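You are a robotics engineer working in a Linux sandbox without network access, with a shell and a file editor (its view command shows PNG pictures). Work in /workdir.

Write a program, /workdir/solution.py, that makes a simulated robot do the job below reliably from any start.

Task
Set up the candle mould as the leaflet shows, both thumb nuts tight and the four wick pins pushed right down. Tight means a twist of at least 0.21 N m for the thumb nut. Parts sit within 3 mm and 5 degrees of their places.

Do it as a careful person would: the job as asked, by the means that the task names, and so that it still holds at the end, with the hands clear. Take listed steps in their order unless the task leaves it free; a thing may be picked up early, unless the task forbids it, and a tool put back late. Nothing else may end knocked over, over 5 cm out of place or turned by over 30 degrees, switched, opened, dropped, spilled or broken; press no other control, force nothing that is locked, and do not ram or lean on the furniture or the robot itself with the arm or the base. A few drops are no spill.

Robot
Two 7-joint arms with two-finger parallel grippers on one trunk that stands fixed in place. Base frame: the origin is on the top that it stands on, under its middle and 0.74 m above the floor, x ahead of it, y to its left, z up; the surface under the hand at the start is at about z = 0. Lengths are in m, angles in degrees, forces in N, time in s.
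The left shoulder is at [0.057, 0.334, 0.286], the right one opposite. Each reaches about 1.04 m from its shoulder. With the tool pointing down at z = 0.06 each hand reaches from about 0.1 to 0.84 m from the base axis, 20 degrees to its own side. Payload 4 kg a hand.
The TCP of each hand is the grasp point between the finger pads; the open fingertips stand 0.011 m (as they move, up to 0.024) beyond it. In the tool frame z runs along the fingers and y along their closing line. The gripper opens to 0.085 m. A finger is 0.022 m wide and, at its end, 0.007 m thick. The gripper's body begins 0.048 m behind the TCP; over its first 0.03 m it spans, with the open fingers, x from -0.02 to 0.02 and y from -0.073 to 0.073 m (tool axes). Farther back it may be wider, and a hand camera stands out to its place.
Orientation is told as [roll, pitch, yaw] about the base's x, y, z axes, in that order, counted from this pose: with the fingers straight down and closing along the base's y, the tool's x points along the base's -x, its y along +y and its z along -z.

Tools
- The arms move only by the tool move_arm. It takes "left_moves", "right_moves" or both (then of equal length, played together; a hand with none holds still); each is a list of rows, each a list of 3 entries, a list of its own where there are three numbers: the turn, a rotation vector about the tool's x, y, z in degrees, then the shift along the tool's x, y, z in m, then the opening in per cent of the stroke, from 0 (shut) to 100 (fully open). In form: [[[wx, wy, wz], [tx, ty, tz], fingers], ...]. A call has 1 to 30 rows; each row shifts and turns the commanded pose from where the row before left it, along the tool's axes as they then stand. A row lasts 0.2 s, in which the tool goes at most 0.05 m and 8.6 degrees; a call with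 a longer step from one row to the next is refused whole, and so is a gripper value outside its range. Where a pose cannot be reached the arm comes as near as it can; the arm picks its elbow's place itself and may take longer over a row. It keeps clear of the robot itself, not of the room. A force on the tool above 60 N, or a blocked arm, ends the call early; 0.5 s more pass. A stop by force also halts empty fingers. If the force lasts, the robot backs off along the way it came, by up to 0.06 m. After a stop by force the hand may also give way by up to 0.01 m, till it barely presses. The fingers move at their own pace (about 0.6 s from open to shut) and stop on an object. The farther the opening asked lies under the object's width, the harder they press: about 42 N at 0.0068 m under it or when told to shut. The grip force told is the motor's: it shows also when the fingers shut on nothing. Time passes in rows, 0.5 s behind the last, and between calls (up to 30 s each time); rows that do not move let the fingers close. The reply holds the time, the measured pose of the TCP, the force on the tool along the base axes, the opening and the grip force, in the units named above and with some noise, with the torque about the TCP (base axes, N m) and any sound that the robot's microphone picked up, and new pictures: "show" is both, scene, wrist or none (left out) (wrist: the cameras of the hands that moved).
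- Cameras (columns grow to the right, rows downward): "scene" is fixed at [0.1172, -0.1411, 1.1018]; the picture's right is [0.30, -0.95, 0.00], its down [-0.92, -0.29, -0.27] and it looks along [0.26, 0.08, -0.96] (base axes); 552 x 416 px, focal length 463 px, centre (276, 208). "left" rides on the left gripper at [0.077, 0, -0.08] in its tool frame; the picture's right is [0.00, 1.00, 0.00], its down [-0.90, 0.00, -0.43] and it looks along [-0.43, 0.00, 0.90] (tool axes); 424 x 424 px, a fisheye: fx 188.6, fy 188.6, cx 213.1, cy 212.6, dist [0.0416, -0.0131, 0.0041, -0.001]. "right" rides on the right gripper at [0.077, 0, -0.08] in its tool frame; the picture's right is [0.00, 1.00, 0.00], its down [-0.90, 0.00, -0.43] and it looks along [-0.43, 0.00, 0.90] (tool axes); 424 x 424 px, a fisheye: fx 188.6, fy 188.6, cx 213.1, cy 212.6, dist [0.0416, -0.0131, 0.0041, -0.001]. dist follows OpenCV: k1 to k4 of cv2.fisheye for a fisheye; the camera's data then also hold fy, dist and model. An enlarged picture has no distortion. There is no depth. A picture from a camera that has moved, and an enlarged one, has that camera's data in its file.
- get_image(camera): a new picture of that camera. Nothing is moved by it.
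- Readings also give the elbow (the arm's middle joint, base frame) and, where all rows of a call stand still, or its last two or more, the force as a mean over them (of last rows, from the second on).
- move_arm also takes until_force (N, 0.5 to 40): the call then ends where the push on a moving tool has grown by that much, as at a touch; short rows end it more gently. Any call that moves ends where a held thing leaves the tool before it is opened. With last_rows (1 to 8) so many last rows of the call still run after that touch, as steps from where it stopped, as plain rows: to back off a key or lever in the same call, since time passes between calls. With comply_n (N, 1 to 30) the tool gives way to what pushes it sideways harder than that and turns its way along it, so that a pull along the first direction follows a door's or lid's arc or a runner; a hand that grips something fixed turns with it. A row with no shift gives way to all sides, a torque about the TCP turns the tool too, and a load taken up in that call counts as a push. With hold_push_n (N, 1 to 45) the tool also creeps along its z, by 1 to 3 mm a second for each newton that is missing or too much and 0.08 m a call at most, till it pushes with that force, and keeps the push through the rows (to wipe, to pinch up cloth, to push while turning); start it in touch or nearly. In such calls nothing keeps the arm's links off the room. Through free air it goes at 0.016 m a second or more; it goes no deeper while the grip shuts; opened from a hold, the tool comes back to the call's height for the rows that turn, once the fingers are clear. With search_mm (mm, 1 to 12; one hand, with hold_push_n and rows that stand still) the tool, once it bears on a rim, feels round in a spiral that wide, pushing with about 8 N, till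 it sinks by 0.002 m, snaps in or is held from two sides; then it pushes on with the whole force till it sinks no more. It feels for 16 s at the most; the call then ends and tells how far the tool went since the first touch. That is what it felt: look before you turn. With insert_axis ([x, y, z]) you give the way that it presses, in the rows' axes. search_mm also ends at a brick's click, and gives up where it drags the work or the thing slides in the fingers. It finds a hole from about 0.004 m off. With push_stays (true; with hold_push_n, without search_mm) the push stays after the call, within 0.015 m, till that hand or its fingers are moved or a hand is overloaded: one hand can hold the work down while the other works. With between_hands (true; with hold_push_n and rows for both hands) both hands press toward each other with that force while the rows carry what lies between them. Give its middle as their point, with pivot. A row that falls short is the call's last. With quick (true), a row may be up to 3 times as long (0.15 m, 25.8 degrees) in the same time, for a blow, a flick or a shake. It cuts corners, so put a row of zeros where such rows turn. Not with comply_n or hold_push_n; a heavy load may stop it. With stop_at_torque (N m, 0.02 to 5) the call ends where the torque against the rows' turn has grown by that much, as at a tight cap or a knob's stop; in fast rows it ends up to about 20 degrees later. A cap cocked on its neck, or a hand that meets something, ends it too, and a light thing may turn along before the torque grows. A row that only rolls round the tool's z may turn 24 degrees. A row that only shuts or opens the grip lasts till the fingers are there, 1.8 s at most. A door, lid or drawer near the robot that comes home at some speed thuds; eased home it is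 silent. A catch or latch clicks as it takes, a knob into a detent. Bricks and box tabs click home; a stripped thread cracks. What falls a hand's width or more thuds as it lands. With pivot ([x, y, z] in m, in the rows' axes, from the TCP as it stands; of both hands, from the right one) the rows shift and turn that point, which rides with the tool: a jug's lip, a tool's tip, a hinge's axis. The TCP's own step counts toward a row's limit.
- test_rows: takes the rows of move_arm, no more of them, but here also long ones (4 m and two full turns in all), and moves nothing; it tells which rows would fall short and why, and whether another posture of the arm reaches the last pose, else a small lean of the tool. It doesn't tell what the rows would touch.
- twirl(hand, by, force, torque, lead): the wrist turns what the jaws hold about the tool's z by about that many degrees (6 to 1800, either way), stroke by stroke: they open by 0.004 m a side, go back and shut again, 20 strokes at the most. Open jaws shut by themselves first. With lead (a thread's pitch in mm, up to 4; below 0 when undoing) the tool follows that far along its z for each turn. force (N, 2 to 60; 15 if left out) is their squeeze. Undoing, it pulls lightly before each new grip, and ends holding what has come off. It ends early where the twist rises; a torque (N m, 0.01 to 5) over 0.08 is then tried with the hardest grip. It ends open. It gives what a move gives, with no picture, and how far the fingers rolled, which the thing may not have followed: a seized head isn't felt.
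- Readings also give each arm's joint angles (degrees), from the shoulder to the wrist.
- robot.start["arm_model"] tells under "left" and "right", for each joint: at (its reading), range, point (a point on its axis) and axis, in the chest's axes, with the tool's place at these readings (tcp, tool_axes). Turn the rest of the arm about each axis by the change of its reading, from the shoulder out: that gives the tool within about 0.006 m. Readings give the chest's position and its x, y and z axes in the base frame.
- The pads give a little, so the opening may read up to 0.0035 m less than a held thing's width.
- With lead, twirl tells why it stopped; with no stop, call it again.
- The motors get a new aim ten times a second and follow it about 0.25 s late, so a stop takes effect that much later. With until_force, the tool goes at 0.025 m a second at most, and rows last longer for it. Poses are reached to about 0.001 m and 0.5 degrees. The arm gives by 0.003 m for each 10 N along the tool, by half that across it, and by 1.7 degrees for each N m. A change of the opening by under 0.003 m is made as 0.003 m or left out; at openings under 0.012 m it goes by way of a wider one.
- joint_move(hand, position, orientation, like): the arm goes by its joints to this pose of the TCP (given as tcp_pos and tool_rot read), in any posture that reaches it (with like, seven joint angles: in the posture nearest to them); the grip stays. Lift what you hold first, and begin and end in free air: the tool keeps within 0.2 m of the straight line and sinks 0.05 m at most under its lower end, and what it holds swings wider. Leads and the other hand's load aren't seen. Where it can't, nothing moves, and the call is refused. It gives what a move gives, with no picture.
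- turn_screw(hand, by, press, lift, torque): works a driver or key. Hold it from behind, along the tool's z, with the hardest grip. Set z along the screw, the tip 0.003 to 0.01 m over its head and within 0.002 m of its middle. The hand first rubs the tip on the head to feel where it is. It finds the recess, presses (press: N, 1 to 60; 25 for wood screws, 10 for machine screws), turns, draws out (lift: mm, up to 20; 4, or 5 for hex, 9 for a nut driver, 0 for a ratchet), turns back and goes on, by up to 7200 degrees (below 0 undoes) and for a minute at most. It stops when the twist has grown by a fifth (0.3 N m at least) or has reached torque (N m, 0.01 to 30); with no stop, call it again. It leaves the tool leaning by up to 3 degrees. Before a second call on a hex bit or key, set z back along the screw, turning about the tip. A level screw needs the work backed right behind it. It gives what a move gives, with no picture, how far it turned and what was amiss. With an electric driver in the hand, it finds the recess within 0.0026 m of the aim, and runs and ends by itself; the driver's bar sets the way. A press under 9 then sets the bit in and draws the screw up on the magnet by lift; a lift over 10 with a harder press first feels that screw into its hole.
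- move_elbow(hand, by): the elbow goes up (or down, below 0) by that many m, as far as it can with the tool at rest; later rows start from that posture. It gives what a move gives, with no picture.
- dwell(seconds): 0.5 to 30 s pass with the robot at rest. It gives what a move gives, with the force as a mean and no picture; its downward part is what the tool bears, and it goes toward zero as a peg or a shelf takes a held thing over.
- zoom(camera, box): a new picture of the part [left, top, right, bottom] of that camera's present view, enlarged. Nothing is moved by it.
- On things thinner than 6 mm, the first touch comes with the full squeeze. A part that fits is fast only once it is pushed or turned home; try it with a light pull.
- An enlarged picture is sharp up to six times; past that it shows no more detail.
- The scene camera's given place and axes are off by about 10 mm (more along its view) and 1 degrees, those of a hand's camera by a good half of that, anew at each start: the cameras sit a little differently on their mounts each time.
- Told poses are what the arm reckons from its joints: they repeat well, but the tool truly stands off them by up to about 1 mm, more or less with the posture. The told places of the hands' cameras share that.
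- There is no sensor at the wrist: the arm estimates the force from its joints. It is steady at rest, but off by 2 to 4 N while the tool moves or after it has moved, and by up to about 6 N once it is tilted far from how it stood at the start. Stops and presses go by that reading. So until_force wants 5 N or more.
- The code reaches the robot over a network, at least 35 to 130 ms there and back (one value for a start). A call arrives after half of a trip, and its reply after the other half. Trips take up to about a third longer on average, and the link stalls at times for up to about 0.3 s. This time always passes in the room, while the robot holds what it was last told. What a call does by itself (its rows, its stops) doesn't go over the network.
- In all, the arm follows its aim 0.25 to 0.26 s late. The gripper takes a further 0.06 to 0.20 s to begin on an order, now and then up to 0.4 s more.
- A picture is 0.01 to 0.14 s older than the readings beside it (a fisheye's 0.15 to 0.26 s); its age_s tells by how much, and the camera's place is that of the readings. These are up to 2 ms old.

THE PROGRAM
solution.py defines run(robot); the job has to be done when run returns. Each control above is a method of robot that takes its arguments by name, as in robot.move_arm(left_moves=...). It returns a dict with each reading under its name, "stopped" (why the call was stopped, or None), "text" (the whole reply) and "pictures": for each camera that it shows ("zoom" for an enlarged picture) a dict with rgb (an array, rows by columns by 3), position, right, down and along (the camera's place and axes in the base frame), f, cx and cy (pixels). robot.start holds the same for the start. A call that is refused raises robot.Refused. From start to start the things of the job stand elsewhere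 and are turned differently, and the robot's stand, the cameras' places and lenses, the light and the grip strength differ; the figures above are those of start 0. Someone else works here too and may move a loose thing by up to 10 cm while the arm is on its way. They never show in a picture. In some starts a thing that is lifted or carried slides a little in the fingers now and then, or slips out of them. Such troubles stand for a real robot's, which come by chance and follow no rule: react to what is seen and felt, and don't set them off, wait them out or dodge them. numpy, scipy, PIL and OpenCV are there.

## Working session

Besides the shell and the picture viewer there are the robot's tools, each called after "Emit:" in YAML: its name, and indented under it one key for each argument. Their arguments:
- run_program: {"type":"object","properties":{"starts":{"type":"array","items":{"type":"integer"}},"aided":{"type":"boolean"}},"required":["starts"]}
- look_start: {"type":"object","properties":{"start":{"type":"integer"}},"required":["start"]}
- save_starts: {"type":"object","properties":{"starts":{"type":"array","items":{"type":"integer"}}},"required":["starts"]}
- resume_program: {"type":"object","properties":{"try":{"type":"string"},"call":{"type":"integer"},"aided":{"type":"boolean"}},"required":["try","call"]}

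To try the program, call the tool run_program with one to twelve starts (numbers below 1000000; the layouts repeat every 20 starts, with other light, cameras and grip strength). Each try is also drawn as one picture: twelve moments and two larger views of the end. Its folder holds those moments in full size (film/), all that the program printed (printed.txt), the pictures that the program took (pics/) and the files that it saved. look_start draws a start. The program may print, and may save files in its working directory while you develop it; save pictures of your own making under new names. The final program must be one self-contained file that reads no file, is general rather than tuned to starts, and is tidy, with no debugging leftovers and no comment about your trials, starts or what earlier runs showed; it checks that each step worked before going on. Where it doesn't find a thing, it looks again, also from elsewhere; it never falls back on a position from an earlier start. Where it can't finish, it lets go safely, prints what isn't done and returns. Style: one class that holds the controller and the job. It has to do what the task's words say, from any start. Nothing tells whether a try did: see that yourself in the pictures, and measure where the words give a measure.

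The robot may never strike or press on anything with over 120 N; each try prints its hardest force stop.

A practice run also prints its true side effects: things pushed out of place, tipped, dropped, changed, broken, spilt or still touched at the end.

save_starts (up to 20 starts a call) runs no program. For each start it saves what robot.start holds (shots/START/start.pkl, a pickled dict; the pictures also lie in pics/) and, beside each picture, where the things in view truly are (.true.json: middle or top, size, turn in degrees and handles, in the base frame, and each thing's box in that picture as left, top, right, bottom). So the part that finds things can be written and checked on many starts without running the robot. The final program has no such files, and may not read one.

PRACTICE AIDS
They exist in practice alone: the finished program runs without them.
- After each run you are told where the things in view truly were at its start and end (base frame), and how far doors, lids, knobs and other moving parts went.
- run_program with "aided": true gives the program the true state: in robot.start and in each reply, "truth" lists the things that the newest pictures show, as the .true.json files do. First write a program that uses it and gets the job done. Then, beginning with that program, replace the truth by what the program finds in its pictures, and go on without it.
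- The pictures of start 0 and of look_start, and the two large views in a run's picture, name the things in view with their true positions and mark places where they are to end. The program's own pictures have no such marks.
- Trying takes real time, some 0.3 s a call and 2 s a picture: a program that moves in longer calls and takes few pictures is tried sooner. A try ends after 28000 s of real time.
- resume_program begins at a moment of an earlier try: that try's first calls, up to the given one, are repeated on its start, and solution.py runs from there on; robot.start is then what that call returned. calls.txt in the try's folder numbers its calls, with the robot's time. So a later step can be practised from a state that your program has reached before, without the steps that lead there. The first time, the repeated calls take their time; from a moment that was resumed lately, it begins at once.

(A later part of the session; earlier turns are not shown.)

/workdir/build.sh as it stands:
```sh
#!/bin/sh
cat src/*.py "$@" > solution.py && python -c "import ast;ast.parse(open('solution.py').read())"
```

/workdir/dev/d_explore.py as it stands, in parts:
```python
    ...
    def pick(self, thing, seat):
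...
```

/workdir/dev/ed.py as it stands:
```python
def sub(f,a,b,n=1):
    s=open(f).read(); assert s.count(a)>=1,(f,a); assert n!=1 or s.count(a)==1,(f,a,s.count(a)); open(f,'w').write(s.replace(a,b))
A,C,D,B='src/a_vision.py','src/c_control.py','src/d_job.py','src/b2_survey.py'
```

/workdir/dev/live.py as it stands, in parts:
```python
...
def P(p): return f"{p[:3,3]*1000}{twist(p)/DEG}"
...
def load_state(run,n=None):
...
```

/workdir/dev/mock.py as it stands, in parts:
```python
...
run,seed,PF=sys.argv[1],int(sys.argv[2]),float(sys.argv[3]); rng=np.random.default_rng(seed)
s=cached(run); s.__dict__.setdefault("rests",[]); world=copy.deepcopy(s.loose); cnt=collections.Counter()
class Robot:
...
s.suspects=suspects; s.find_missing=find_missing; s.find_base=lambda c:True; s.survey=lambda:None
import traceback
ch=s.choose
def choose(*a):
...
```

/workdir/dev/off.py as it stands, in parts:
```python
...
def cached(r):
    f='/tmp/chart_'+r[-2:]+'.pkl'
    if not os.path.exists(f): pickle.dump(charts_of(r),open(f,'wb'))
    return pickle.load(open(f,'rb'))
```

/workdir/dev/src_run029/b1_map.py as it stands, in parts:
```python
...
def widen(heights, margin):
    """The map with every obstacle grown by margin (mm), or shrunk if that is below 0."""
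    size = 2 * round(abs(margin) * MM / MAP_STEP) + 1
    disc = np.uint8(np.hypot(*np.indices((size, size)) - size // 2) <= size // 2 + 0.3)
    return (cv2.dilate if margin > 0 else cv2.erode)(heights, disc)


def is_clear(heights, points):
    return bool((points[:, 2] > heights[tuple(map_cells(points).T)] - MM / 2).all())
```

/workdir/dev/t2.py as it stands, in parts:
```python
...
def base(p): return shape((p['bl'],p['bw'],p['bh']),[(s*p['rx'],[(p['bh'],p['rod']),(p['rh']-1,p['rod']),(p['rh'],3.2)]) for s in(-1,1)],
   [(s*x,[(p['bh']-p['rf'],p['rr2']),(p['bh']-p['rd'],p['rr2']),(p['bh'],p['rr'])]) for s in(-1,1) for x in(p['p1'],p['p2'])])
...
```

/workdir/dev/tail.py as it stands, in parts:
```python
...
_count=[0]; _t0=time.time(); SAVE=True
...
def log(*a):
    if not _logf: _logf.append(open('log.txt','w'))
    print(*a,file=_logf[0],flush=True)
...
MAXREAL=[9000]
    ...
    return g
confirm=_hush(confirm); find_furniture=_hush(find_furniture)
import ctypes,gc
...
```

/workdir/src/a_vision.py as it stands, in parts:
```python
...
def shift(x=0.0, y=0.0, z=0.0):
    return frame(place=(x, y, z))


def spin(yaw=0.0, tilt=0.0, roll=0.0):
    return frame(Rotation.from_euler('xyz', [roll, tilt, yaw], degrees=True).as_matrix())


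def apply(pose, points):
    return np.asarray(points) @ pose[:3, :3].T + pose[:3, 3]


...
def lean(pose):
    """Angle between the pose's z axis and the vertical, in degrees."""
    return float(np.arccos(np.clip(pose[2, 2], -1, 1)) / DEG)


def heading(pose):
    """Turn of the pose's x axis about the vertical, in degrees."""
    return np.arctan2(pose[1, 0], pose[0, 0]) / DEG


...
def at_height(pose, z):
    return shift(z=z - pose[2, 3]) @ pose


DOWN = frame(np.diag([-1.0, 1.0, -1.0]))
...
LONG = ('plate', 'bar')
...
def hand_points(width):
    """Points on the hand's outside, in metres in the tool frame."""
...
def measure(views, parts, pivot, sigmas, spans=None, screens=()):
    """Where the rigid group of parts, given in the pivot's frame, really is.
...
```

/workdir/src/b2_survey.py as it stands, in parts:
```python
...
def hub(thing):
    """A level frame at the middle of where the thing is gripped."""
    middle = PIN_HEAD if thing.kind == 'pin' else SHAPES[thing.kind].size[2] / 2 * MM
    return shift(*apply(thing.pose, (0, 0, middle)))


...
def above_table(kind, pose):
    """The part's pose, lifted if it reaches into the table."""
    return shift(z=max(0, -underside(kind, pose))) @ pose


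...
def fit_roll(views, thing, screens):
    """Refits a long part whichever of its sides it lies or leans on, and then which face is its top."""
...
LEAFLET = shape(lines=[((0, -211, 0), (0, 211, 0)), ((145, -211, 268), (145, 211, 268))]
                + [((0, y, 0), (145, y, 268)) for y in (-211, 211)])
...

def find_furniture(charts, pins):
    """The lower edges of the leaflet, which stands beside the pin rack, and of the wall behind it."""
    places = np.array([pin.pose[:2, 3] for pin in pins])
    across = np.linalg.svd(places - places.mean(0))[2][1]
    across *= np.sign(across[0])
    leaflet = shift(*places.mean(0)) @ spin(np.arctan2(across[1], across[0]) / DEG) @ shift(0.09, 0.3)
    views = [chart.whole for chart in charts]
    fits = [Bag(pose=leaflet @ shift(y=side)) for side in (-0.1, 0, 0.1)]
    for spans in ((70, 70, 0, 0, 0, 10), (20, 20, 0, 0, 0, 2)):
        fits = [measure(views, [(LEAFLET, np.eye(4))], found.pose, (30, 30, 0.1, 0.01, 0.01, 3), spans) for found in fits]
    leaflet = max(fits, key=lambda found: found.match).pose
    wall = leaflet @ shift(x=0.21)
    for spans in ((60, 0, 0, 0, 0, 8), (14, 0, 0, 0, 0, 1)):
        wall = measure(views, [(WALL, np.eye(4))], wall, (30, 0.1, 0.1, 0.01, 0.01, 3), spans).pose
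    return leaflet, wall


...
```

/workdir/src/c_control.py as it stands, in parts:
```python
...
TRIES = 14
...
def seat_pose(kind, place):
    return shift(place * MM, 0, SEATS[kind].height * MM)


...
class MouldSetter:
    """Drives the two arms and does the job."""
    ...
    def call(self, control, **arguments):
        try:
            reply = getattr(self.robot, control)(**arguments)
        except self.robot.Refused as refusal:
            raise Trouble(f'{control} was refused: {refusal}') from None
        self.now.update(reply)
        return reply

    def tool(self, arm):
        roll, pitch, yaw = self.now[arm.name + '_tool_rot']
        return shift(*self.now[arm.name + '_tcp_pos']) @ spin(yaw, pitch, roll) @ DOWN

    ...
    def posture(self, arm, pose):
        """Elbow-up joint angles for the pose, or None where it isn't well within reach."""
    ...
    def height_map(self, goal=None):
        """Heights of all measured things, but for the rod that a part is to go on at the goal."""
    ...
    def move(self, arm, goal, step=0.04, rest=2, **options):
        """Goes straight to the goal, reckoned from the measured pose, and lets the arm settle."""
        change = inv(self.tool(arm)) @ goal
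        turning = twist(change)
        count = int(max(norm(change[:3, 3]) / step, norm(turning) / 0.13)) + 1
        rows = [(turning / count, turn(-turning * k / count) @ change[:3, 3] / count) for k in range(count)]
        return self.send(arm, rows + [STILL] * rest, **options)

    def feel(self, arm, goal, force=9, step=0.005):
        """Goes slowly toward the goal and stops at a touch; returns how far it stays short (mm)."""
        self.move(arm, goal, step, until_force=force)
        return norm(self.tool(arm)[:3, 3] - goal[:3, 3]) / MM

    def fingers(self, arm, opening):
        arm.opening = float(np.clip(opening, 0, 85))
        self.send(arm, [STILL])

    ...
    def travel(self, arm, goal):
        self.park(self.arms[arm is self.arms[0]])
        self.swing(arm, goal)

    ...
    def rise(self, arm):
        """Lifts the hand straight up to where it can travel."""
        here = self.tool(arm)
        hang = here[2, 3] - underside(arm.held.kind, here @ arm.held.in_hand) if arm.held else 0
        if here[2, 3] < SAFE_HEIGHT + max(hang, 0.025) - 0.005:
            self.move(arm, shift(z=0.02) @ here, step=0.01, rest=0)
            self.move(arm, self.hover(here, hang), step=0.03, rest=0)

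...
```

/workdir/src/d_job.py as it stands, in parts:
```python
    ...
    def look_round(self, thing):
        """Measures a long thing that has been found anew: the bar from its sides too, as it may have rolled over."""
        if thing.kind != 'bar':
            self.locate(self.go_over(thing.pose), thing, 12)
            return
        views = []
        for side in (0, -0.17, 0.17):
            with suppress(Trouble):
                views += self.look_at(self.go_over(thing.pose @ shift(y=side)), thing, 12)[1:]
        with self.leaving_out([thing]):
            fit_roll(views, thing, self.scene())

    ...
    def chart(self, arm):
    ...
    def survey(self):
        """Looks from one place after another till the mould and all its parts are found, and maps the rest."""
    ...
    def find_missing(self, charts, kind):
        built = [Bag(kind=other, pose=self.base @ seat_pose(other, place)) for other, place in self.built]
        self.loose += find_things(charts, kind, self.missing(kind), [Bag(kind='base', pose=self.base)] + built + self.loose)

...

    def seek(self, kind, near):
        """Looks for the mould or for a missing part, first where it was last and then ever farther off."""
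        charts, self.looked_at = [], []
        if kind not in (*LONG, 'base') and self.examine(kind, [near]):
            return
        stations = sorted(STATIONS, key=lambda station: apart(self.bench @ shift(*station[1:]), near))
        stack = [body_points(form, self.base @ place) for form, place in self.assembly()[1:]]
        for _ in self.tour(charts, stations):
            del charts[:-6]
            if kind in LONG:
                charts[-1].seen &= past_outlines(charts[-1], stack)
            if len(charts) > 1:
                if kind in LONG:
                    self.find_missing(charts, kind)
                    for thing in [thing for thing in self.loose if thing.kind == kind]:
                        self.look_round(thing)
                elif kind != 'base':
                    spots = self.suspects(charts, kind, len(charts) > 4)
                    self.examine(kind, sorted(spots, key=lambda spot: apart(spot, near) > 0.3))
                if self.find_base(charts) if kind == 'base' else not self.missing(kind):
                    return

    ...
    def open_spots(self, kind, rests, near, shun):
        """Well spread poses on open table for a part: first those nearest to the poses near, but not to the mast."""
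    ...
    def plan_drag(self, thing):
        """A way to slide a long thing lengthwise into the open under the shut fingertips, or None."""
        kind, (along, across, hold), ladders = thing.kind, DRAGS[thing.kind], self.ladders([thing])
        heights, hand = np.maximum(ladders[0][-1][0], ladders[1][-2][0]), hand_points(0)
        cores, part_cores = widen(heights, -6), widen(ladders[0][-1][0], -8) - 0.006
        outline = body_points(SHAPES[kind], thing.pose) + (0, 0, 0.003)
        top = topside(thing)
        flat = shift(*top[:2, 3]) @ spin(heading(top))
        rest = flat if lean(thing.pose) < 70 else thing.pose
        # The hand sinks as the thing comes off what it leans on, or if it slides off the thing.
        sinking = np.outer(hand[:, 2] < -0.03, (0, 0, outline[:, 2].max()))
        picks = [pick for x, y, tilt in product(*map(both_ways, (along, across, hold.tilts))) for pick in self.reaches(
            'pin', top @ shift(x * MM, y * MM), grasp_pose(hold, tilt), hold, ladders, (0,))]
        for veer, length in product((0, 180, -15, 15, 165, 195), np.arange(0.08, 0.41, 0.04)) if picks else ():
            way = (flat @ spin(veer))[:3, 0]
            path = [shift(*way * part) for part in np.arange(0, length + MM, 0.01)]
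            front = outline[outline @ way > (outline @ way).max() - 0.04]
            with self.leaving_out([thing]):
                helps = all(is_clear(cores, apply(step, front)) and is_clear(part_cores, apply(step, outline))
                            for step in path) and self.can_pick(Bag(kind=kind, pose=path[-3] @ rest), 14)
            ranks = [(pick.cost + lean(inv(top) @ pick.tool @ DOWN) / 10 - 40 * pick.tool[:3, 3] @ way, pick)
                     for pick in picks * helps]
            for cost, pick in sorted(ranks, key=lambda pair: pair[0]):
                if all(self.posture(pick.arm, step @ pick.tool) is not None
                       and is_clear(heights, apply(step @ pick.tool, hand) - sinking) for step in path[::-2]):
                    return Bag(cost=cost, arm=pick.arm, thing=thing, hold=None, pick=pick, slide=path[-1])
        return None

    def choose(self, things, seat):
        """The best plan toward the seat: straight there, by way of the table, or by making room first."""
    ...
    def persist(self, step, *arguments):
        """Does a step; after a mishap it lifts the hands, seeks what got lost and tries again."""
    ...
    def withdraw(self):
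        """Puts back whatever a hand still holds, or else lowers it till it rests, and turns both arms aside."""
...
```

```bash
cd /workdir && cat > /tmp/e.py <<'EOF'
exec(open('dev/ed.py').read())
sub(B,'''def find_furniture(charts, pins):''','''def fit_leaflet(charts, pose, spans):
    return measure([chart.whole for chart in charts], [(LEAFLET, np.eye(4))], pose, (30, 30, 0.1, 0.01, 0.01, 3), spans)


def find_furniture(charts, pins):''')
sub(B,'''        fits = [measure(views, [(LEAFLET, np.eye(4))], found.pose, (30, 30, 0.1, 0.01, 0.01, 3), spans) for found in fits]
''','''        fits = [fit_leaflet(charts, found.pose, spans) for found in fits]
''')
sub(D,'''                if kind in LONG:
                    self.find_missing(charts, kind)
''','''                if kind in LONG:
                    self.follow_leaflet(charts)
                    self.find_missing(charts, kind)
''')
sub(D,'''    def seek(self, kind, near):''','''    def follow_leaflet(self, charts):
        """Measures the leaflet anew, since a long part may push it as it falls."""
        if self.leaflet is not None:
            found = fit_leaflet(charts, self.leaflet, (30, 20, 0, 0, 0, 4))
            if found.match > 0.75 and found.count > 100:
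                self.leaflet = found.pose

    def seek(self, kind, near):''')
sub(D,'''                            for step in path) and self.can_pick''','''                            for step in path[2:]) and self.can_pick''')
EOF
python /tmp/e.py && sh build.sh && cat dev/live.py | head -40 && cat > /tmp/t3.py <<'EOF'
exec(open('/workdir/dev/live.py').read())
def pl(p): return p and (f"{p.arm.name} DRAG cost {p.cost:.1f} {P(p.pick.tool)} by {p.slide[:3,3]*1000}" if p.hold is None else f"{p.arm.name} cost {p.cost:.1f} pick {p.pick.cost:.1f} put {p.put.cost:.1f} w{p.hold.width} tilt {p.tilt} toollean {lean(p.pick.tool@DOWN):.0f}/{lean(p.put.tool@DOWN):.0f}"+(f" SPOT {p.spot[:3,3]*1000} lean {lean(p.spot):.0f}" if p.spot is not None else ''))
for roll in (90,-90,0):
    s=load_state('029_start281',656); s.loose=[t for t in s.loose if t.kind!='bar']; s.beyond_reach=[]
    s.leaflet=s.leaflet@shift(.016)
    for a in s.arms: a.held=None
    t=Bag(kind='bar',askew=False,pose=above_table('bar',shift(.514,-.048,.005)@spin(-90,0,roll)@shift(z=-.005))); s.loose.append(t); t0=time.process_time()
    try: r=pl(s.choose([t],s.base@seat_pose('bar',0)))
    except Trouble as e: r=e
    print(roll,r,f'{time.process_time()-t0:.0f}s',flush=True)
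EOF
python /tmp/t3.py
```

```text
import os,pickle,glob,time,sys
exec(''.join(open('/workdir/src/'+f).read() for f in sorted(os.listdir('/workdir/src'))))
np.set_printoptions(precision=1,suppress=True,linewidth=200)
NAMES={'silicone plug':'plug','mould tube':'tube','wick pin':'pin','pouring plate':'plate','pin guide bar':'bar','spacer':'spacer','mould base':'base','thumb nut':'nut'}
def P(p): return f"{p[:3,3]*1000}{twist(p)/DEG}"
def mkv(d):
    v=make_view(d['pic'],d['pose']); v.tool=d['tool']; v.boxes=d['boxes']; v.dist=d['dist']; return v
def load_chart(f):
    vs,limbs=pickle.load(open(f,'rb')); vs=[mkv(d) for d in vs]; return make_chart(vs[0],vs[1:],limbs)
def chart_pic(ch):
    l=ch.colours
    return np.uint8(np.clip(np.dstack([l['light']+2*l['blue'],l['light']+l['yellow'],l['light']+2*l['red']+l['yellow']])*90+128,0,255)*(0.3+0.7*ch.seen[...,None]))[::-1,::-1]
def load_state(run,n=None):
    d0=f'/workdir/runs/{run}/'; fs=sorted(glob.glob(d0+'state*.pkl')); f=fs[-1] if n is None else d0+f'state{n:04d}.pkl'
    d=pickle.load(open(f,'rb')); st=pickle.load(open(d0+'start.pkl','rb'))
    class R: start=st
    s=MouldSetter(R)
    old='placed' not in d
    for a,x in zip(s.arms,d.pop('arms')):
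        a.parked,a.opening,a.held=x[1:4]
        if not old: a.mount=x[0]
    s.now.update(d.pop('now',{}))
    for t in d['loose']: t.askew=getattr(t,'askew',False)
    s.__dict__.update(d); s.clutter=s.clutter.astype(np.float32); return s
def map_pic(s,x0=-.05,x1=.75,y0=-.65,y1=.65):
    im=cv2.applyColorMap(np.uint8(np.clip(s.height_map()/0.3,0,1)**.5*255),cv2.COLORMAP_BONE)
    c=s.clutter>0; im[c,2]=np.uint8(np.clip(100+s.clutter[c]/.29*155,0,255)); im[c,0]//=2
    (r0,c0),(r1,c1)=map_cells(np.array([[x0,y0,0],[x1,y1,0]]))
    return im[r0:r1,c0:c1][::-1,::-1]
def crop(im,x0=-.05,x1=.75,y0=-.65,y1=.65):
    (r0,c0),(r1,c1)=map_cells(np.array([[x0,y0,0],[x1,y1,0]])); return im[::-1,::-1][r0:r1,c0:c1][::-1,::-1]
import json
def pic_of(d,n):
    calls=[int(l.split()[0]) for l in open(d+'/calls.txt') if l.split() and l.split()[-1] in('zoom','get_image')]
    fs=sorted((int(os.path.basename(g).split('_')[0]),g) for g in glob.glob(d+'/pics/*.png')); fs=[g for k,g in fs if k>0]
    g=fs[calls.index(n)]; j=json.load(open(g[:-3]+'json')); j['rgb']=cv2.imread(g)[:,:,::-1].copy(); return j
90 left DRAG cost 5.5 [511.3  76.2  49.7][176.5 -15.4  23.2] by [   0. -240.    0.] 5s
-90 left DRAG cost 5.5 [511.3  76.2  49.7][176.5 -15.4  23.2] by [   0. -240.    0.] 5s
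0 left DRAG cost 0.9 [511.4  77.   39.7][178.5   0.   23.5] by [ -0. 280.   0.] 4s
```

```bash
cd /workdir && cat dev/x_drop.py | head -50; cat dev/x_drag.py | head -40; grep -a TRUTH runs/029_start280/log.txt | tail -4 | cut -c1-400; grep -n "upside_down\|REVERSIBLE\|^LONG" src/a_vision.py src/b1_map.py; sed -n '/^SHAPES/,/^}/p' src/a_vision.py
```

```text
START=int(os.getcwd().split('start')[-1])
DROPS={142:{'plug':(2,5),'tube':(3,),'pin':(2,)},145:{'plug':(4,),'tube':(2,5),'plate':(1,),'spacer':(2,)},148:{'plug':(3,),'tube':(4,),'bar':(1,),'pin':(3,)}}.get(START,{})
_fetch=MouldSetter.fetch; _n={}; _rng=np.random.default_rng(START)
def _drop(s,plan):
    _fetch(s,plan); k=plan.thing.kind; _n[k]=_n.get(k,0)+1; a=plan.arm
    if _n[k] in DROPS.get(k,()):
        j0=s.joints(a); j1=plan.put.joints
        for f in list(_rng.uniform(.1,.9,4))+[0]:
            p=s.forward(a,j0+(j1-j0)*f)[0]
            if s.posture(a,p) is not None and is_clear(widen(s.height_map(),14),body_points(SHAPES[k],p@a.held.in_hand)): break
        if f: s.travel(a,p)
        way=s.tool(a)[:3,:3].T@unit((s.forward(a,j0+(j1-j0)*(f+.05))[0][:3,3]-p[:3,3])*(1,1,0))*.018
        s.call('move_arm',**{a.name+'_moves':[[[0,0,0],way.tolist(),0 if i<1 else min(100,(a.held.width+12)/.85)] for i in range(4)]}); a.opening=a.held.width+12
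        s.call('dwell',seconds=3); log('DROPPED',k,s.tool(a)[:3,3]*1000)
        a.held=None; s.lost.append((k,at_height(s.tool(a),.012)))
        r=s.robot.get_image(camera='scene'); log('TRUTH',[(t['name'],t.get('centre'),t.get('foot_top_z')) for t in r['truth'] if k in t['name']])
        raise Trouble('dropped on purpose')
MouldSetter.fetch=_drop
START=int(os.getcwd().split('start')[-1]); MAXREAL[0]=1500
def truth(s,k,tag):
    r=s.robot.get_image(camera='scene'); r2=[s.robot.get_image(camera=a.name) for a in s.arms]
    log('TRUTH',tag,{(t['name'],tuple(t.get('centre')),t.get('yaw'),t.get('tilt')) for x in [r]+r2 for t in x['truth'] if k in t['name']})
_drag=MouldSetter.drag
def _dg(s,p):
    truth(s,'plate','before')
    try: _drag(s,p)
    finally: s.rise(p.arm); truth(s,'plate','after')
MouldSetter.drag=_dg
def job(s):
    x,y,z,yaw={161:(0,.056,.02,0),163:(.03,.05,.02,4),164:(-.02,.062,.02,-3),165:(0,.053,.02,0),170:(0,.088,.012,0),174:(.0,.058,.02,2),171:(-.04,.056,.02,8)}[START]
    s.survey(); th=[t for t in s.loose if t.kind=='plate'][0]
    side=np.sign(apply(inv(s.base),th.pose[:3,3])[1]); spot=s.base@shift(x,side*y,z)@spin(yaw)
    p=s.plan([th],shift(z=.1)@spot,False); s.fetch(p); s.set_down(p.arm,spot@p.put.turned); s.loose=[t for t in s.loose if t is not th]
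    s.built=STEPS[:8]; s.lost.append(('plate',spot))
    arm=s.persist(s.take,'plate',s.base@seat_pose('plate',0)); log('TAKEN'); s.built=[]; s.put_back(arm)
TRUTH [('e bar', [436.0, -43.0, 10.0], -89.0, 90)]
src/a_vision.py:121:def upside_down(kind):
src/a_vision.py:177:LONG = ('plate', 'bar')
src/a_vision.py:178:REVERSIBLE = ('tube', 'spacer')
SHAPES = {
    'base': shape((320, 85, 20), holes=[(x, [(12, 20.5), (18, 20.5), (20, 22.4)]) for x in CELLS]),
    'rod': shape(lathe=[(0, 4), (145.3, 4), (146.5, 2.9)]),
    'plug': shape(lathe=[(0, 18.8), (1.2, 20), (14, 20), (14.01, 16.5), (21.8, 16.7), (26, 14.3)],
                  faint=(0, 1.2, 21.8), holes=[(0, [(0, 2.1), (13, 1.8), (26, 12.2)])]),
    'tube': shape(lathe=[(0, 20), (90, 20)], holes=[(0, [(0, 17), (89.2, 17)])]),
    'plate': shape((305, 54, 13), holes=[(x, [(7.7, 15.8), (13, 20.9)]) for x in CELLS]
                   + [(x, [(11, 4.4), (13, 6.35)]) for x in RODS]),
    'spacer': shape(lathe=[(0, 10), (20, 10)], holes=[(0, [(19, 4.5), (20, 5.5)])]),
    'bar': shape((305, 20, 10), holes=[(x, [(0, 1.9), (6.5, 1.9), (10, 5.25)]) for x in CELLS]
                 + [(x, [(0, 4.5), (8, 4.5), (10, 6.5)]) for x in RODS]),
    'nut': shape(lathe=[(0, 9), (4, 9), (4.01, 15), (16, 15)], holes=[(0, [(0, 5.3), (1.2, 4.3), (16, 4.2)])]),
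    'pin': shape(lathe=[(0, 1.5), (136, 1.5), (136.01, 6.8), (154.5, 6.8)]),
}
```

```bash
cd /workdir && cat > dev/x_side.py <<'EOF'
# the bar is dropped rolled over; recovery up to a grip that could seat it
START=int(os.getcwd().split('start')[-1]); MAXREAL[0]=1700; TRIES=7; MAXSEEK[0]=16
_rng=np.random.default_rng(START)
def truth(s,tag):
    xs=[s.robot.get_image(camera=c) for c in ('scene','left','right')]
    T={(tuple(np.round(np.array(t['centre'])*1000).tolist()),t.get('yaw'),t.get('tilt')) for x in xs for t in x['truth'] if 'bar' in t['name']}
    log('TRUTH',tag,T); cv2.imwrite(f'drop{_count[0]:04d}.jpg',xs[0]['pictures']['scene']['rgb'][:,:,::-1]); return T
_lr=MouldSetter.look_round
def _look_round(s,t):
    _quiet[0]+=1
    try: _lr(s,t)
    finally: _quiet[0]-=1
    log('EST',hub(t)[:3,3]*1000,'yaw',round(heading(t.pose)),'lean',round(lean(t.pose)),'z',t.pose[:3,2]); truth(s,'est')
MouldSetter.look_round=_look_round
def job(s):
    time.sleep(30*(START%3)); s.survey(); seat=s.base@seat_pose('bar',0); res=[]
    arm=s.persist(s.take,'bar',seat)
    for rnd in range(4):
        done=False
        spots=s.open_spots('bar',[spin(y) for y in (90,60,120)],(seat,),())[:25]
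        for k in _rng.permutation(len(spots)):
            for roll in _rng.permutation([-80,80,-70,70]):
                pose=shift(z=_rng.uniform(.062,.075))@spots[k]@spin(180*_rng.integers(2),0,roll); tool=pose@inv(arm.held.in_hand)
                hm=widen(np.maximum(s.height_map(),s.clutter),14)
                if all(s.posture(arm,p) is not None for p in (tool,at_height(tool,.26))) and abs(s.posture(arm,tool)-s.posture(arm,at_height(tool,.26))).max()<1.2 and is_clear(hm,apply(tool,hand_points(45))):
                    try: s.travel(arm,at_height(tool,.26))
                    except Trouble: continue
                    done=True; break
            if done: break
        if not done: log('NO DROP POSE'); break
        s.feel(arm,tool,step=.01); arm.held=None; s.fingers(arm,45); s.move(arm,s.tool(arm)@shift(z=-.04),step=.02); s.call('dwell',seconds=1.5)
        log('DROPPED',roll,pose[:3,3]*1000); s.rise(arm); T0=truth(s,'dropped'); s.lost.append(('bar',shift(*tool[:2,3],.012)))
        c0=_count[0]
        try: arm=s.persist(s.take,'bar',seat)
        except Trouble as t: print('FAILED',T0,t); log('FAILED',t); break
        T=truth(s,'held'); print([t[2] for t in T0],'->',[t[2] for t in T],_count[0]-c0,'calls')
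    s.withdraw()
EOF
python - <<'EOF'
import re
s=open('/workdir/dev/mock.py').read()
if 'fit_roll' not in s:
    s=s.replace("s=cached(run);","s=cached(run); s.__dict__.setdefault('beyond_reach',[]);").replace("import traceback\nch=","def fit_roll(v,t,sc): pass\ns.follow_leaflet=lambda c:None\nimport traceback\nch=")
    open('/workdir/dev/mock.py','w').write(s)
EOF
timeout 500 python dev/mock.py 019_start132 1 0.1 2>&1 | tail -30 | cut -c1-300; sh build.sh dev/tail.py dev/x_side.py
```

```text
 l5   l1   l2   r7   r0   r0   r1   l1   l6/-10   r1   l5/-15   l1   l1  
!! ('nut', -137.5) the nut does not get tight
 Tl9/15nut[ 297.9 -328.5]   l0  SLIP nut [ 309.5 -305. ] 0.00029023532492409914

!! ('nut', 137.5) the nut has slipped out

!! ('nut', 137.5) the nut is not on its seat
 Tl15/15nut[ 309.5 -305. ]   l4  
!! ('nut', 137.5) the nut does not get tight
 r1   r0   r0   r1  
built 18 {'locate': 50, 'look_in_hand': 80, '<genexpr>': 68, 'inspect': 32, 'identify': 1}
```

Emit:
run_program:
  starts: [290,291,292,293,294,295,296,297,298]
  aided: true

```text
start 290: the program ran to its end; ended at 186 s after 128 calls; force stops 0; side effects: none; picture: runs/030_start290/film.png
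truly, at the start (base frame, m): mould base middle [0.356, 0.035, 0.083], turned -87.0 degrees; silicone plug middle [0.431, 0.349, 0.013], turned 18.0 degrees; mould tube middle [0.322, 0.267, 0.045], turned 55.0 degrees; wick pin middle [0.441, -0.192, 0.084], turned -90.0 degrees; silicone plug middle [0.184, 0.062, 0.013], turned -87.0 degrees; mould tube middle [0.33, 0.372, 0.045], turned 98.0 degrees; wick pin middle [0.441, -0.231, 0.084], turned -90.0 degrees; silicone plug middle [0.485, 0.42, 0.013], turned 75.0 degrees; mould tube middle [0.565, 0.315, 0.045], turned 92.0 degrees; wick pin middle [0.441, -0.27, 0.084], turned -90.0 degrees; silicone plug middle [0.4, 0.275, 0.013], turned 149.0 degrees; mould tube middle [0.171, 0.329, 0.045], turned -99.0 degrees; wick pin middle [0.442, -0.309, 0.084], turned -90.0 degrees; pouring plate middle [0.255, 0.05, 0.019], turned -90.0 degrees; pin guide bar middle [0.475, 0.05, 0.017], turned -90.0 degrees; spacer middle [0.164, -0.088, 0.01], turned 19.0 degrees
truly, at the end (base frame, m): mould base middle [0.356, 0.035, 0.083], turned -87.0 degrees; silicone plug middle [0.431, 0.349, 0.013], turned 18.0 degrees; mould tube middle [0.322, 0.267, 0.045], turned 55.0 degrees; wick pin middle [0.441, -0.192, 0.084], turned -90.0 degrees; silicone plug middle [0.184, 0.062, 0.013], turned -87.0 degrees; mould tube middle [0.33, 0.372, 0.045], turned 98.0 degrees; wick pin middle [0.441, -0.231, 0.084], turned -90.0 degrees; silicone plug middle [0.484, 0.419, 0.013], turned 76.0 degrees; mould tube middle [0.565, 0.315, 0.045], turned 92.0 degrees; wick pin middle [0.441, -0.27, 0.084], turned -90.0 degrees; silicone plug middle [0.4, 0.275, 0.013], turned 149.0 degrees; mould tube middle [0.171, 0.329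, 0.045], turned -99.0 degrees; wick pin middle [0.442, -0.309, 0.084], turned -90.0 degrees; pouring plate middle [0.255, 0.05, 0.019], turned -90.0 degrees; pin guide bar middle [0.568, 0.466, 0.005], turned -61.0 degrees; spacer middle [0.164, -0.088, 0.01], turned 19.0 degrees
solution.py", line 2243, in measure
    log(f"    fit {who} {_kind(parts[0][0])} #{views[0].n} {P(inv(pivot)@r.pose)} m{r.match:.2f} n{r.count}")
                         ~~~~~^^^^^^^^^^^^^
  File "solution.py", line 2228, in _kind
    def _kind(f): return [k for k in SHAPES if SHAPES[k] is f][0]
                         ~~~~~~~~~~~~~~~~~~~~~~~~~~~~~~~~~~~~~^^^
IndexError: list index out of range

built 0 MB 412

start 291: the program ran to its end; ended at 125 s after 90 calls; force stops 0; side effects: none; picture: runs/030_start291/film.png
truly, at the start (base frame, m): mould base middle [0.366, -0.022, 0.083], turned -89.0 degrees; silicone plug middle [0.268, 0.232, 0.013], turned 139.0 degrees; mould tube middle [0.527, 0.263, 0.045], turned 113.0 degrees; wick pin middle [0.441, -0.292, 0.084], turned -90.0 degrees; silicone plug middle [0.23, 0.152, 0.013], turned 54.0 degrees; mould tube middle [0.211, 0.358, 0.045], turned -56.0 degrees; wick pin middle [0.441, -0.331, 0.084], turned -90.0 degrees; silicone plug middle [0.397, 0.282, 0.013], turned -74.0 degrees; mould tube middle [0.312, 0.326, 0.045], turned -100.0 degrees; wick pin middle [0.442, -0.37, 0.084], turned -90.0 degrees; silicone plug middle [0.133, 0.193, 0.013], turned 69.0 degrees; mould tube middle [0.398, 0.211, 0.045], turned -124.0 degrees; wick pin middle [0.442, -0.409, 0.084], turned -90.0 degrees; pouring plate middle [0.201, -0.051, 0.015], turned 58.0 degrees; pin guide bar middle [0.475, -0.05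, 0.017], turned -90.0 degrees; spacer middle [0.4, -0.306, 0.01], turned -78.0 degrees
truly, at the end (base frame, m): mould base middle [0.366, -0.022, 0.083], turned -89.0 degrees; silicone plug middle [0.268, 0.232, 0.013], turned 139.0 degrees; mould tube middle [0.527, 0.263, 0.045], turned 113.0 degrees; wick pin middle [0.441, -0.292, 0.084], turned -90.0 degrees; silicone plug middle [0.23, 0.152, 0.013], turned 54.0 degrees; mould tube middle [0.211, 0.358, 0.045], turned -56.0 degrees; wick pin middle [0.441, -0.331, 0.084], turned -90.0 degrees; silicone plug middle [0.397, 0.282, 0.013], turned -74.0 degrees; mould tube middle [0.312, 0.326, 0.045], turned -100.0 degrees; wick pin middle [0.442, -0.37, 0.084], turned -90.0 degrees; silicone plug middle [0.133, 0.193, 0.013], turned 69.0 degrees; mould tube middle [0.398, 0.211, 0.045], turned -124.0 degrees; wick pin middle [0.442, -0.409, 0.084], turned -90.0 degrees; pouring plate middle [0.201, -0.051, 0.015], turned 58.0 degrees; pin guide bar middle [0.475, -0.05, 0.017], turned -90.0 degrees; spacer middle [0.4, -0.306, 0.01], turned -78.0 degrees
built 0 MB 408

start 292: the program ran to its end; ended at 167 s after 110 calls; force stops 0; side effects: none; picture: runs/030_start292/film.png
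truly, at the start (base frame, m): mould base middle [0.365, -0.069, 0.083], turned -85.0 degrees; silicone plug middle [0.381, 0.256, 0.013], turned -53.0 degrees; mould tube middle [0.411, 0.343, 0.045], turned -66.0 degrees; wick pin middle [0.441, -0.292, 0.084], turned -90.0 degrees; silicone plug middle [0.203, 0.211, 0.013], turned -87.0 degrees; mould tube middle [0.235, 0.147, 0.045], turned 128.0 degrees; wick pin middle [0.441, -0.331, 0.084], turned -90.0 degrees; silicone plug middle [0.562, 0.124, 0.013], turned -64.0 degrees; mould tube middle [0.311, 0.166, 0.045], turned -175.0 degrees; wick pin middle [0.441, -0.37, 0.084], turned -90.0 degrees; silicone plug middle [0.543, 0.277, 0.013], turned 134.0 degrees; mould tube middle [0.057, 0.187, 0.045], turned 106.0 degrees; wick pin middle [0.441, -0.409, 0.084], turned -90.0 degrees; pouring plate middle [0.144, -0.042, 0.007], turned 92.0 degrees; pin guide bar middle [0.475, -0.05, 0.017], turned -90.0 degrees; spacer middle [0.315, -0.381, 0.01], turned 32.0 degrees
truly, at the end (base frame, m): mould base middle [0.365, -0.069, 0.083], turned -85.0 degrees; silicone plug middle [0.381, 0.256, 0.013], turned -53.0 degrees; mould tube middle [0.411, 0.343, 0.045], turned -66.0 degrees; wick pin middle [0.441, -0.292, 0.084], turned -90.0 degrees; silicone plug middle [0.203, 0.211, 0.013], turned -87.0 degrees; mould tube middle [0.235, 0.147, 0.045], turned 128.0 degrees; wick pin middle [0.441, -0.331, 0.084], turned -90.0 degrees; silicone plug middle [0.562, 0.124, 0.013], turned -64.0 degrees; mould tube middle [0.311, 0.166, 0.045], turned -175.0 degrees; wick pin middle [0.441, -0.37, 0.084], turned -90.0 degrees; silicone plug middle [0.543, 0.277, 0.013], turned 134.0 degrees; mould tube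 middle [0.057, 0.187, 0.045], turned 106.0 degrees; wick pin middle [0.441, -0.409, 0.084], turned -90.0 degrees; pouring plate middle [0.144, -0.042, 0.007], turned 92.0 degrees; pin guide bar middle [0.192, 0.329, 0.005], turned 59.0 degrees; spacer middle [0.315, -0.381, 0.01], turned 32.0 degrees
solution.py", line 2243, in measure
    log(f"    fit {who} {_kind(parts[0][0])} #{views[0].n} {P(inv(pivot)@r.pose)} m{r.match:.2f} n{r.count}")
                         ~~~~~^^^^^^^^^^^^^
  File "solution.py", line 2228, in _kind
    def _kind(f): return [k for k in SHAPES if SHAPES[k] is f][0]
                         ~~~~~~~~~~~~~~~~~~~~~~~~~~~~~~~~~~~~~^^^
IndexError: list index out of range

built 0 MB 405

start 293: the program ran to its end; ended at 139 s after 102 calls; force stops 0; side effects: none; picture: runs/030_start293/film.png
truly, at the start (base frame, m): mould base middle [0.392, 0.076, 0.083], turned -92.0 degrees; silicone plug middle [0.17, 0.105, 0.013], turned 102.0 degrees; mould tube middle [0.378, 0.389, 0.045], turned 7.0 degrees; wick pin middle [0.441, -0.192, 0.084], turned -90.0 degrees; silicone plug middle [0.182, 0.35, 0.013], turned -161.0 degrees; mould tube middle [0.532, 0.417, 0.045], turned 14.0 degrees; wick pin middle [0.441, -0.231, 0.084], turned -90.0 degrees; silicone plug middle [0.305, 0.463, 0.013], turned 166.0 degrees; mould tube middle [0.268, 0.334, 0.045], turned 105.0 degrees; wick pin middle [0.441, -0.27, 0.084], turned -90.0 degrees; silicone plug middle [0.345, 0.316, 0.013], turned -99.0 degrees; mould tube middle [0.45, 0.455, 0.045], turned 122.0 degrees; wick pin middle [0.441, -0.309, 0.084], turned -90.0 degrees; pouring plate middle [0.255, 0.05, 0.019], turned -90.0 degrees; pin guide bar middle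 [0.469, 0.053, 0.017], turned -91.0 degrees; spacer middle [0.342, -0.336, 0.01], turned -42.0 degrees
truly, at the end (base frame, m): mould base middle [0.392, 0.076, 0.083], turned -92.0 degrees; silicone plug middle [0.17, 0.105, 0.013], turned 102.0 degrees; mould tube middle [0.378, 0.389, 0.045], turned 7.0 degrees; wick pin middle [0.441, -0.192, 0.084], turned -90.0 degrees; silicone plug middle [0.182, 0.35, 0.013], turned -161.0 degrees; mould tube middle [0.532, 0.417, 0.045], turned 14.0 degrees; wick pin middle [0.441, -0.231, 0.084], turned -90.0 degrees; silicone plug middle [0.305, 0.463, 0.013], turned 166.0 degrees; mould tube middle [0.268, 0.334, 0.045], turned 105.0 degrees; wick pin middle [0.441, -0.27, 0.084], turned -90.0 degrees; silicone plug middle [0.345, 0.316, 0.013], turned -99.0 degrees; mould tube middle [0.45, 0.455, 0.045], turned 122.0 degrees; wick pin middle [0.441, -0.309, 0.084], turned -90.0 degrees; pouring plate middle [0.255, 0.05, 0.019], turned -90.0 degrees; pin guide bar middle [0.469, 0.053, 0.017], turned -91.0 degrees; spacer middle [0.342, -0.336, 0.01], turned -42.0 degrees
solution.py", line 2243, in measure
    log(f"    fit {who} {_kind(parts[0][0])} #{views[0].n} {P(inv(pivot)@r.pose)} m{r.match:.2f} n{r.count}")
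                         ~~~~~^^^^^^^^^^^^^
  File "solution.py", line 2228, in _kind
    def _kind(f): return [k for k in SHAPES if SHAPES[k] is f][0]
                         ~~~~~~~~~~~~~~~~~~~~~~~~~~~~~~~~~~~~~^^^
IndexError: list index out of range

built 0 MB 419

start 294: the program ran to its end; ended at 109 s after 101 calls; force stops 0; side effects: none; picture: runs/030_start294/film.png
truly, at the start (base frame, m): mould base middle [0.388, -0.049, 0.083], turned 86.0 degrees; silicone plug middle [0.186, 0.076, 0.013], turned 60.0 degrees; mould tube middle [0.453, 0.255, 0.045], turned -154.0 degrees; wick pin middle [0.441, -0.292, 0.084], turned -90.0 degrees; silicone plug middle [0.151, 0.248, 0.013], turned -56.0 degrees; mould tube middle [0.314, 0.253, 0.045], turned -87.0 degrees; wick pin middle [0.441, -0.331, 0.084], turned -90.0 degrees; silicone plug middle [0.112, 0.014, 0.013], turned -48.0 degrees; mould tube middle [0.455, 0.172, 0.045], turned -64.0 degrees; wick pin middle [0.441, -0.37, 0.084], turned -90.0 degrees; silicone plug middle [0.517, 0.338, 0.013], turned -85.0 degrees; mould tube middle [0.236, 0.356, 0.045], turned 95.0 degrees; wick pin middle [0.441, -0.409, 0.084], turned -90.0 degrees; pouring plate middle [0.255, -0.05, 0.019], turned -90.0 degrees; pin guide bar middle [0.475, -0.05, 0.017], turned -90.0 degrees; spacer middle [0.447, -0.495, 0.01], turned -56.0 degrees
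truly, at the end (base frame, m): mould base middle [0.388, -0.049, 0.083], turned 86.0 degrees; silicone plug middle [0.186, 0.076, 0.013], turned 60.0 degrees; mould tube middle [0.453, 0.255, 0.045], turned -154.0 degrees; wick pin middle [0.441, -0.292, 0.084], turned -90.0 degrees; silicone plug middle [0.151, 0.248, 0.013], turned -56.0 degrees; mould tube middle [0.314, 0.253, 0.045], turned -87.0 degrees; wick pin middle [0.441, -0.331, 0.084], turned -90.0 degrees; silicone plug middle [0.112, 0.014, 0.013], turned -48.0 degrees; mould tube middle [0.455, 0.172, 0.045], turned -64.0 degrees; wick pin middle [0.441, -0.37, 0.084], turned -90.0 degrees; silicone plug middle [0.517, 0.338, 0.013], turned -85.0 degrees; mould tube middle [0.236, 0.356, 0.045], turned 95.0 degrees; wick pin middle [0.441, -0.409, 0.084], turned -90.0 degrees; pouring plate middle [0.255, -0.05, 0.019], turned -90.0 degrees; pin guide bar middle [0.475, -0.05, 0.017], turned -90.0 degrees; spacer middle [0.447, -0.495, 0.01], turned -56.0 degrees
solution.py", line 2243, in measure
    log(f"    fit {who} {_kind(parts[0][0])} #{views[0].n} {P(inv(pivot)@r.pose)} m{r.match:.2f} n{r.count}")
                         ~~~~~^^^^^^^^^^^^^
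  File "solution.py", line 2228, in _kind
    def _kind(f): return [k for k in SHAPES if SHAPES[k] is f][0]
                         ~~~~~~~~~~~~~~~~~~~~~~~~~~~~~~~~~~~~~^^^
IndexError: list index out of range

built 0 MB 412

start 295: the program ran to its end; ended at 202 s after 113 calls; force stops 0; side effects: none; picture: runs/030_start295/film.png
truly, at the start (base frame, m): mould base middle [0.353, 0.11, 0.083], turned 93.0 degrees; silicone plug middle [0.145, 0.08, 0.013], turned 87.0 degrees; mould tube middle [0.494, 0.46, 0.045], turned -80.0 degrees; wick pin middle [0.441, -0.092, 0.084], turned -90.0 degrees; silicone plug middle [0.086, 0.249, 0.013], turned -81.0 degrees; mould tube middle [0.328, 0.308, 0.045], turned 179.0 degrees; wick pin middle [0.441, -0.131, 0.084], turned -90.0 degrees; silicone plug middle [0.35, 0.388, 0.013], turned -161.0 degrees; mould tube middle [0.346, 0.56, 0.045], turned -157.0 degrees; wick pin middle [0.441, -0.17, 0.084], turned -90.0 degrees; silicone plug middle [0.449, 0.347, 0.013], turned 34.0 degrees; mould tube middle [0.292, 0.463, 0.045], turned 144.0 degrees; wick pin middle [0.441, -0.209, 0.084], turned -90.0 degrees; pouring plate middle [0.255, 0.15, 0.019], turned -90.0 degrees; pin guide bar middle [0.475, 0.15, 0.017], turned -90.0 degrees; spacer middle [0.64, -0.066, 0.01], turned -68.0 degrees
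truly, at the end (base frame, m): 
solution.py", line 2243, in measure
    log(f"    fit {who} {_kind(parts[0][0])} #{views[0].n} {P(inv(pivot)@r.pose)} m{r.match:.2f} n{r.count}")
                         ~~~~~^^^^^^^^^^^^^
  File "solution.py", line 2228, in _kind
    def _kind(f): return [k for k in SHAPES if SHAPES[k] is f][0]
                         ~~~~~~~~~~~~~~~~~~~~~~~~~~~~~~~~~~~~~^^^
IndexError: list index out of range

built 0 MB 444

start 296: the program ran to its end; ended at 270 s after 176 calls; force stops 0; side effects: none; picture: runs/030_start296/film.png
truly, at the start (base frame, m): mould base middle [0.349, 0.069, 0.083], turned -87.0 degrees; silicone plug middle [0.271, 0.364, 0.013], turned 123.0 degrees; mould tube middle [0.368, 0.311, 0.045], turned -41.0 degrees; wick pin middle [0.441, -0.192, 0.084], turned -90.0 degrees; silicone plug middle [0.634, 0.285, 0.013], turned -22.0 degrees; mould tube middle [0.068, 0.222, 0.045], turned 117.0 degrees; wick pin middle [0.441, -0.231, 0.084], turned -90.0 degrees; silicone plug middle [0.162, 0.035, 0.013], turned -146.0 degrees; mould tube middle [0.231, 0.271, 0.045], turned 102.0 degrees; wick pin middle [0.441, -0.27, 0.084], turned -90.0 degrees; silicone plug middle [0.177, 0.193, 0.013], turned -39.0 degrees; mould tube middle [0.492, 0.293, 0.045], turned 177.0 degrees; wick pin middle [0.442, -0.309, 0.084], turned -90.0 degrees; pouring plate middle [0.255, 0.05, 0.019], turned -90.0 degrees; pin guide bar middle [0.463, 0.054, 0.017], turned -84.0 degrees; spacer middle [0.431, -0.423, 0.01], turned -117.0 degrees
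truly, at the end (base frame, m): mould base middle [0.349, 0.069, 0.083], turned -87.0 degrees; silicone plug middle [0.271, 0.364, 0.013], turned 123.0 degrees; mould tube middle [0.368, 0.311, 0.045], turned -41.0 degrees; wick pin middle [0.441, -0.192, 0.084], turned -90.0 degrees; silicone plug middle [0.634, 0.285, 0.013], turned -22.0 degrees; mould tube middle [0.068, 0.222, 0.045], turned 117.0 degrees; wick pin middle [0.441, -0.231, 0.084], turned -90.0 degrees; silicone plug middle [0.162, 0.035, 0.013], turned -146.0 degrees; mould tube middle [0.231, 0.271, 0.045], turned 102.0 degrees; wick pin middle [0.441, -0.27, 0.084], turned -90.0 degrees; silicone plug middle [0.177, 0.193, 0.013], turned -39.0 degrees; mould tube middle [0.492, 0.293, 0.045], turned 177.0 degrees; wick pin middle [0.442, -0.309, 0.084], turned -90.0 degrees; pouring plate middle [0.255, 0.05, 0.019], turned -90.0 degrees; pin guide bar middle [0.463, 0.054, 0.017], turned -84.0 degrees; spacer middle [0.431, -0.423, 0.01], turned -117.0 degrees
solution.py", line 2243, in measure
    log(f"    fit {who} {_kind(parts[0][0])} #{views[0].n} {P(inv(pivot)@r.pose)} m{r.match:.2f} n{r.count}")
                         ~~~~~^^^^^^^^^^^^^
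  File "solution.py", line 2228, in _kind
    def _kind(f): return [k for k in SHAPES if SHAPES[k] is f][0]
                         ~~~~~~~~~~~~~~~~~~~~~~~~~~~~~~~~~~~~~^^^
IndexError: list index out of range

built 0 MB 527

start 297: the program ran to its end; ended at 122 s after 90 calls; force stops 0; side effects: none; picture: runs/030_start297/film.png
truly, at the start (base frame, m): mould base middle [0.273, 0.011, 0.083], turned -84.0 degrees; silicone plug middle [0.057, 0.126, 0.013], turned 16.0 degrees; mould tube middle [0.155, 0.365, 0.045], turned -171.0 degrees; wick pin middle [0.341, -0.242, 0.084], turned -90.0 degrees; silicone plug middle [0.158, 0.228, 0.013], turned -108.0 degrees; mould tube middle [0.076, -0.052, 0.045], turned 103.0 degrees; wick pin middle [0.341, -0.281, 0.084], turned -90.0 degrees; silicone plug middle [0.533, 0.259, 0.013], turned -130.0 degrees; mould tube middle [0.382, 0.264, 0.045], turned 116.0 degrees; wick pin middle [0.342, -0.32, 0.084], turned -90.0 degrees; silicone plug middle [0.294, 0.315, 0.013], turned -66.0 degrees; mould tube middle [0.344, 0.383, 0.045], turned -25.0 degrees; wick pin middle [0.342, -0.359, 0.084], turned -90.0 degrees; pouring plate middle [0.155, 0.0, 0.019], turned -90.0 degrees; pin guide bar middle [0.375, 0.0, 0.017], turned -90.0 degrees; spacer middle [0.23, -0.443, 0.01], turned -97.0 degrees
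truly, at the end (base frame, m): mould base middle [0.273, 0.011, 0.083], turned -84.0 degrees; silicone plug middle [0.057, 0.126, 0.013], turned 16.0 degrees; mould tube middle [0.155, 0.365, 0.045], turned -171.0 degrees; wick pin middle [0.341, -0.242, 0.084], turned -90.0 degrees; silicone plug middle [0.158, 0.228, 0.013], turned -108.0 degrees; mould tube middle [0.076, -0.052, 0.045], turned 103.0 degrees; wick pin middle [0.341, -0.281, 0.084], turned -90.0 degrees; silicone plug middle [0.533, 0.259, 0.013], turned -130.0 degrees; mould tube middle [0.382, 0.264, 0.045], turned 116.0 degrees; wick pin middle [0.342, -0.32, 0.084], turned -90.0 degrees; silicone plug middle [0.294, 0.315, 0.013], turned -66.0 degrees; mould tube middle [0.344, 0.383, 0.045], turned -25.0 degrees; wick pin middle [0.342, -0.359, 0.084], turned -90.0 degrees; pouring plate middle [0.155, 0.0, 0.019], turned -90.0 degrees; pin guide bar middle [0.375, 0.0, 0.017], turned -90.0 degrees; spacer middle [0.23, -0.443, 0.01], turned -97.0 degrees
built 0 MB 407

start 298: the program ran to its end; ended at 148 s after 89 calls; force stops 0; side effects: none; picture: runs/030_start298/film.png
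truly, at the start (base frame, m): mould base middle [0.354, 0.058, 0.083], turned -89.0 degrees; silicone plug middle [0.151, 0.284, 0.013], turned -141.0 degrees; mould tube middle [0.161, 0.411, 0.045], turned 85.0 degrees; wick pin middle [0.441, -0.142, 0.084], turned -90.0 degrees; silicone plug middle [0.341, 0.388, 0.013], turned -57.0 degrees; mould tube middle [0.466, 0.347, 0.045], turned -169.0 degrees; wick pin middle [0.441, -0.181, 0.084], turned -90.0 degrees; silicone plug middle [0.157, 0.008, 0.013], turned 78.0 degrees; mould tube middle [0.414, 0.431, 0.045], turned 74.0 degrees; wick pin middle [0.441, -0.22, 0.084], turned -90.0 degrees; silicone plug middle [0.532, 0.364, 0.013], turned -125.0 degrees; mould tube middle [0.255, 0.338, 0.045], turned -156.0 degrees; wick pin middle [0.441, -0.259, 0.084], turned -90.0 degrees; pouring plate middle [0.255, 0.1, 0.019], turned -90.0 degrees; pin guide bar middle [0.475, 0.1, 0.017], turned -90.0 degrees; spacer middle [0.538, -0.179, 0.01], turned 147.0 degrees
truly, at the end (base frame, m): mould base middle [0.354, 0.058, 0.083], turned -89.0 degrees; silicone plug middle [0.151, 0.284, 0.013], turned -141.0 degrees; mould tube middle [0.161, 0.411, 0.045], turned 85.0 degrees; wick pin middle [0.441, -0.142, 0.084], turned -90.0 degrees; silicone plug middle [0.341, 0.388, 0.013], turned -57.0 degrees; mould tube middle [0.466, 0.347, 0.045], turned -169.0 degrees; wick pin middle [0.441, -0.181, 0.084], turned -90.0 degrees; silicone plug middle [0.157, 0.008, 0.013], turned 78.0 degrees; mould tube middle [0.414, 0.431, 0.045], turned 74.0 degrees; wick pin middle [0.441, -0.22, 0.084], turned -90.0 degrees; silicone plug middle [0.532, 0.364, 0.013], turned -125.0 degrees; mould tube middle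 [0.255, 0.338, 0.045], turned -156.0 degrees; wick pin middle [0.441, -0.259, 0.084], turned -90.0 degrees; pouring plate middle [0.255, 0.1, 0.019], turned -90.0 degrees; pin guide bar middle [0.476, 0.1, 0.017], turned -90.0 degrees; spacer middle [0.538, -0.179, 0.01], turned 147.0 degrees
built 0 MB 406
```

```bash
cd /workdir; sed -i 's/^confirm=_hush(confirm); /confirm=_hush(confirm); fit_leaflet=_hush(fit_leaflet); /' dev/tail.py; for d in runs/030_*; do echo $d; grep -a "DROPPED\|TRUTH\|NO DROP\|^!!" $d/log.txt | cut -c1-200; done
```

```text
runs/030_start290
DROPPED 70 [569.2 466.8  73.8]
TRUTH dropped {((568.0, 466.0, 5.0), -61.0, 0)}
runs/030_start291
NO DROP POSE
runs/030_start292
DROPPED -70 [194.  328.1  69.5]
TRUTH dropped {((192.0, 329.0, 5.0), 59.0, 0)}
runs/030_start293
!! fetch: RuntimeError the bar is not where it was
!! take: RuntimeError the bar is not where it was
runs/030_start294
!! fetch: RuntimeError the bar is not where it was
!! take: RuntimeError the bar is not where it was
runs/030_start295
DROPPED -80 [265.8 565.5  71.6]
TRUTH dropped {((223.0, 589.0, 209.0), -119.0, 80)}
runs/030_start296
!! fetch: RuntimeError the bar is not where it was
!! take: RuntimeError the bar is not where it was
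runs/030_start297
NO DROP POSE
runs/030_start298
NO DROP POSE
```

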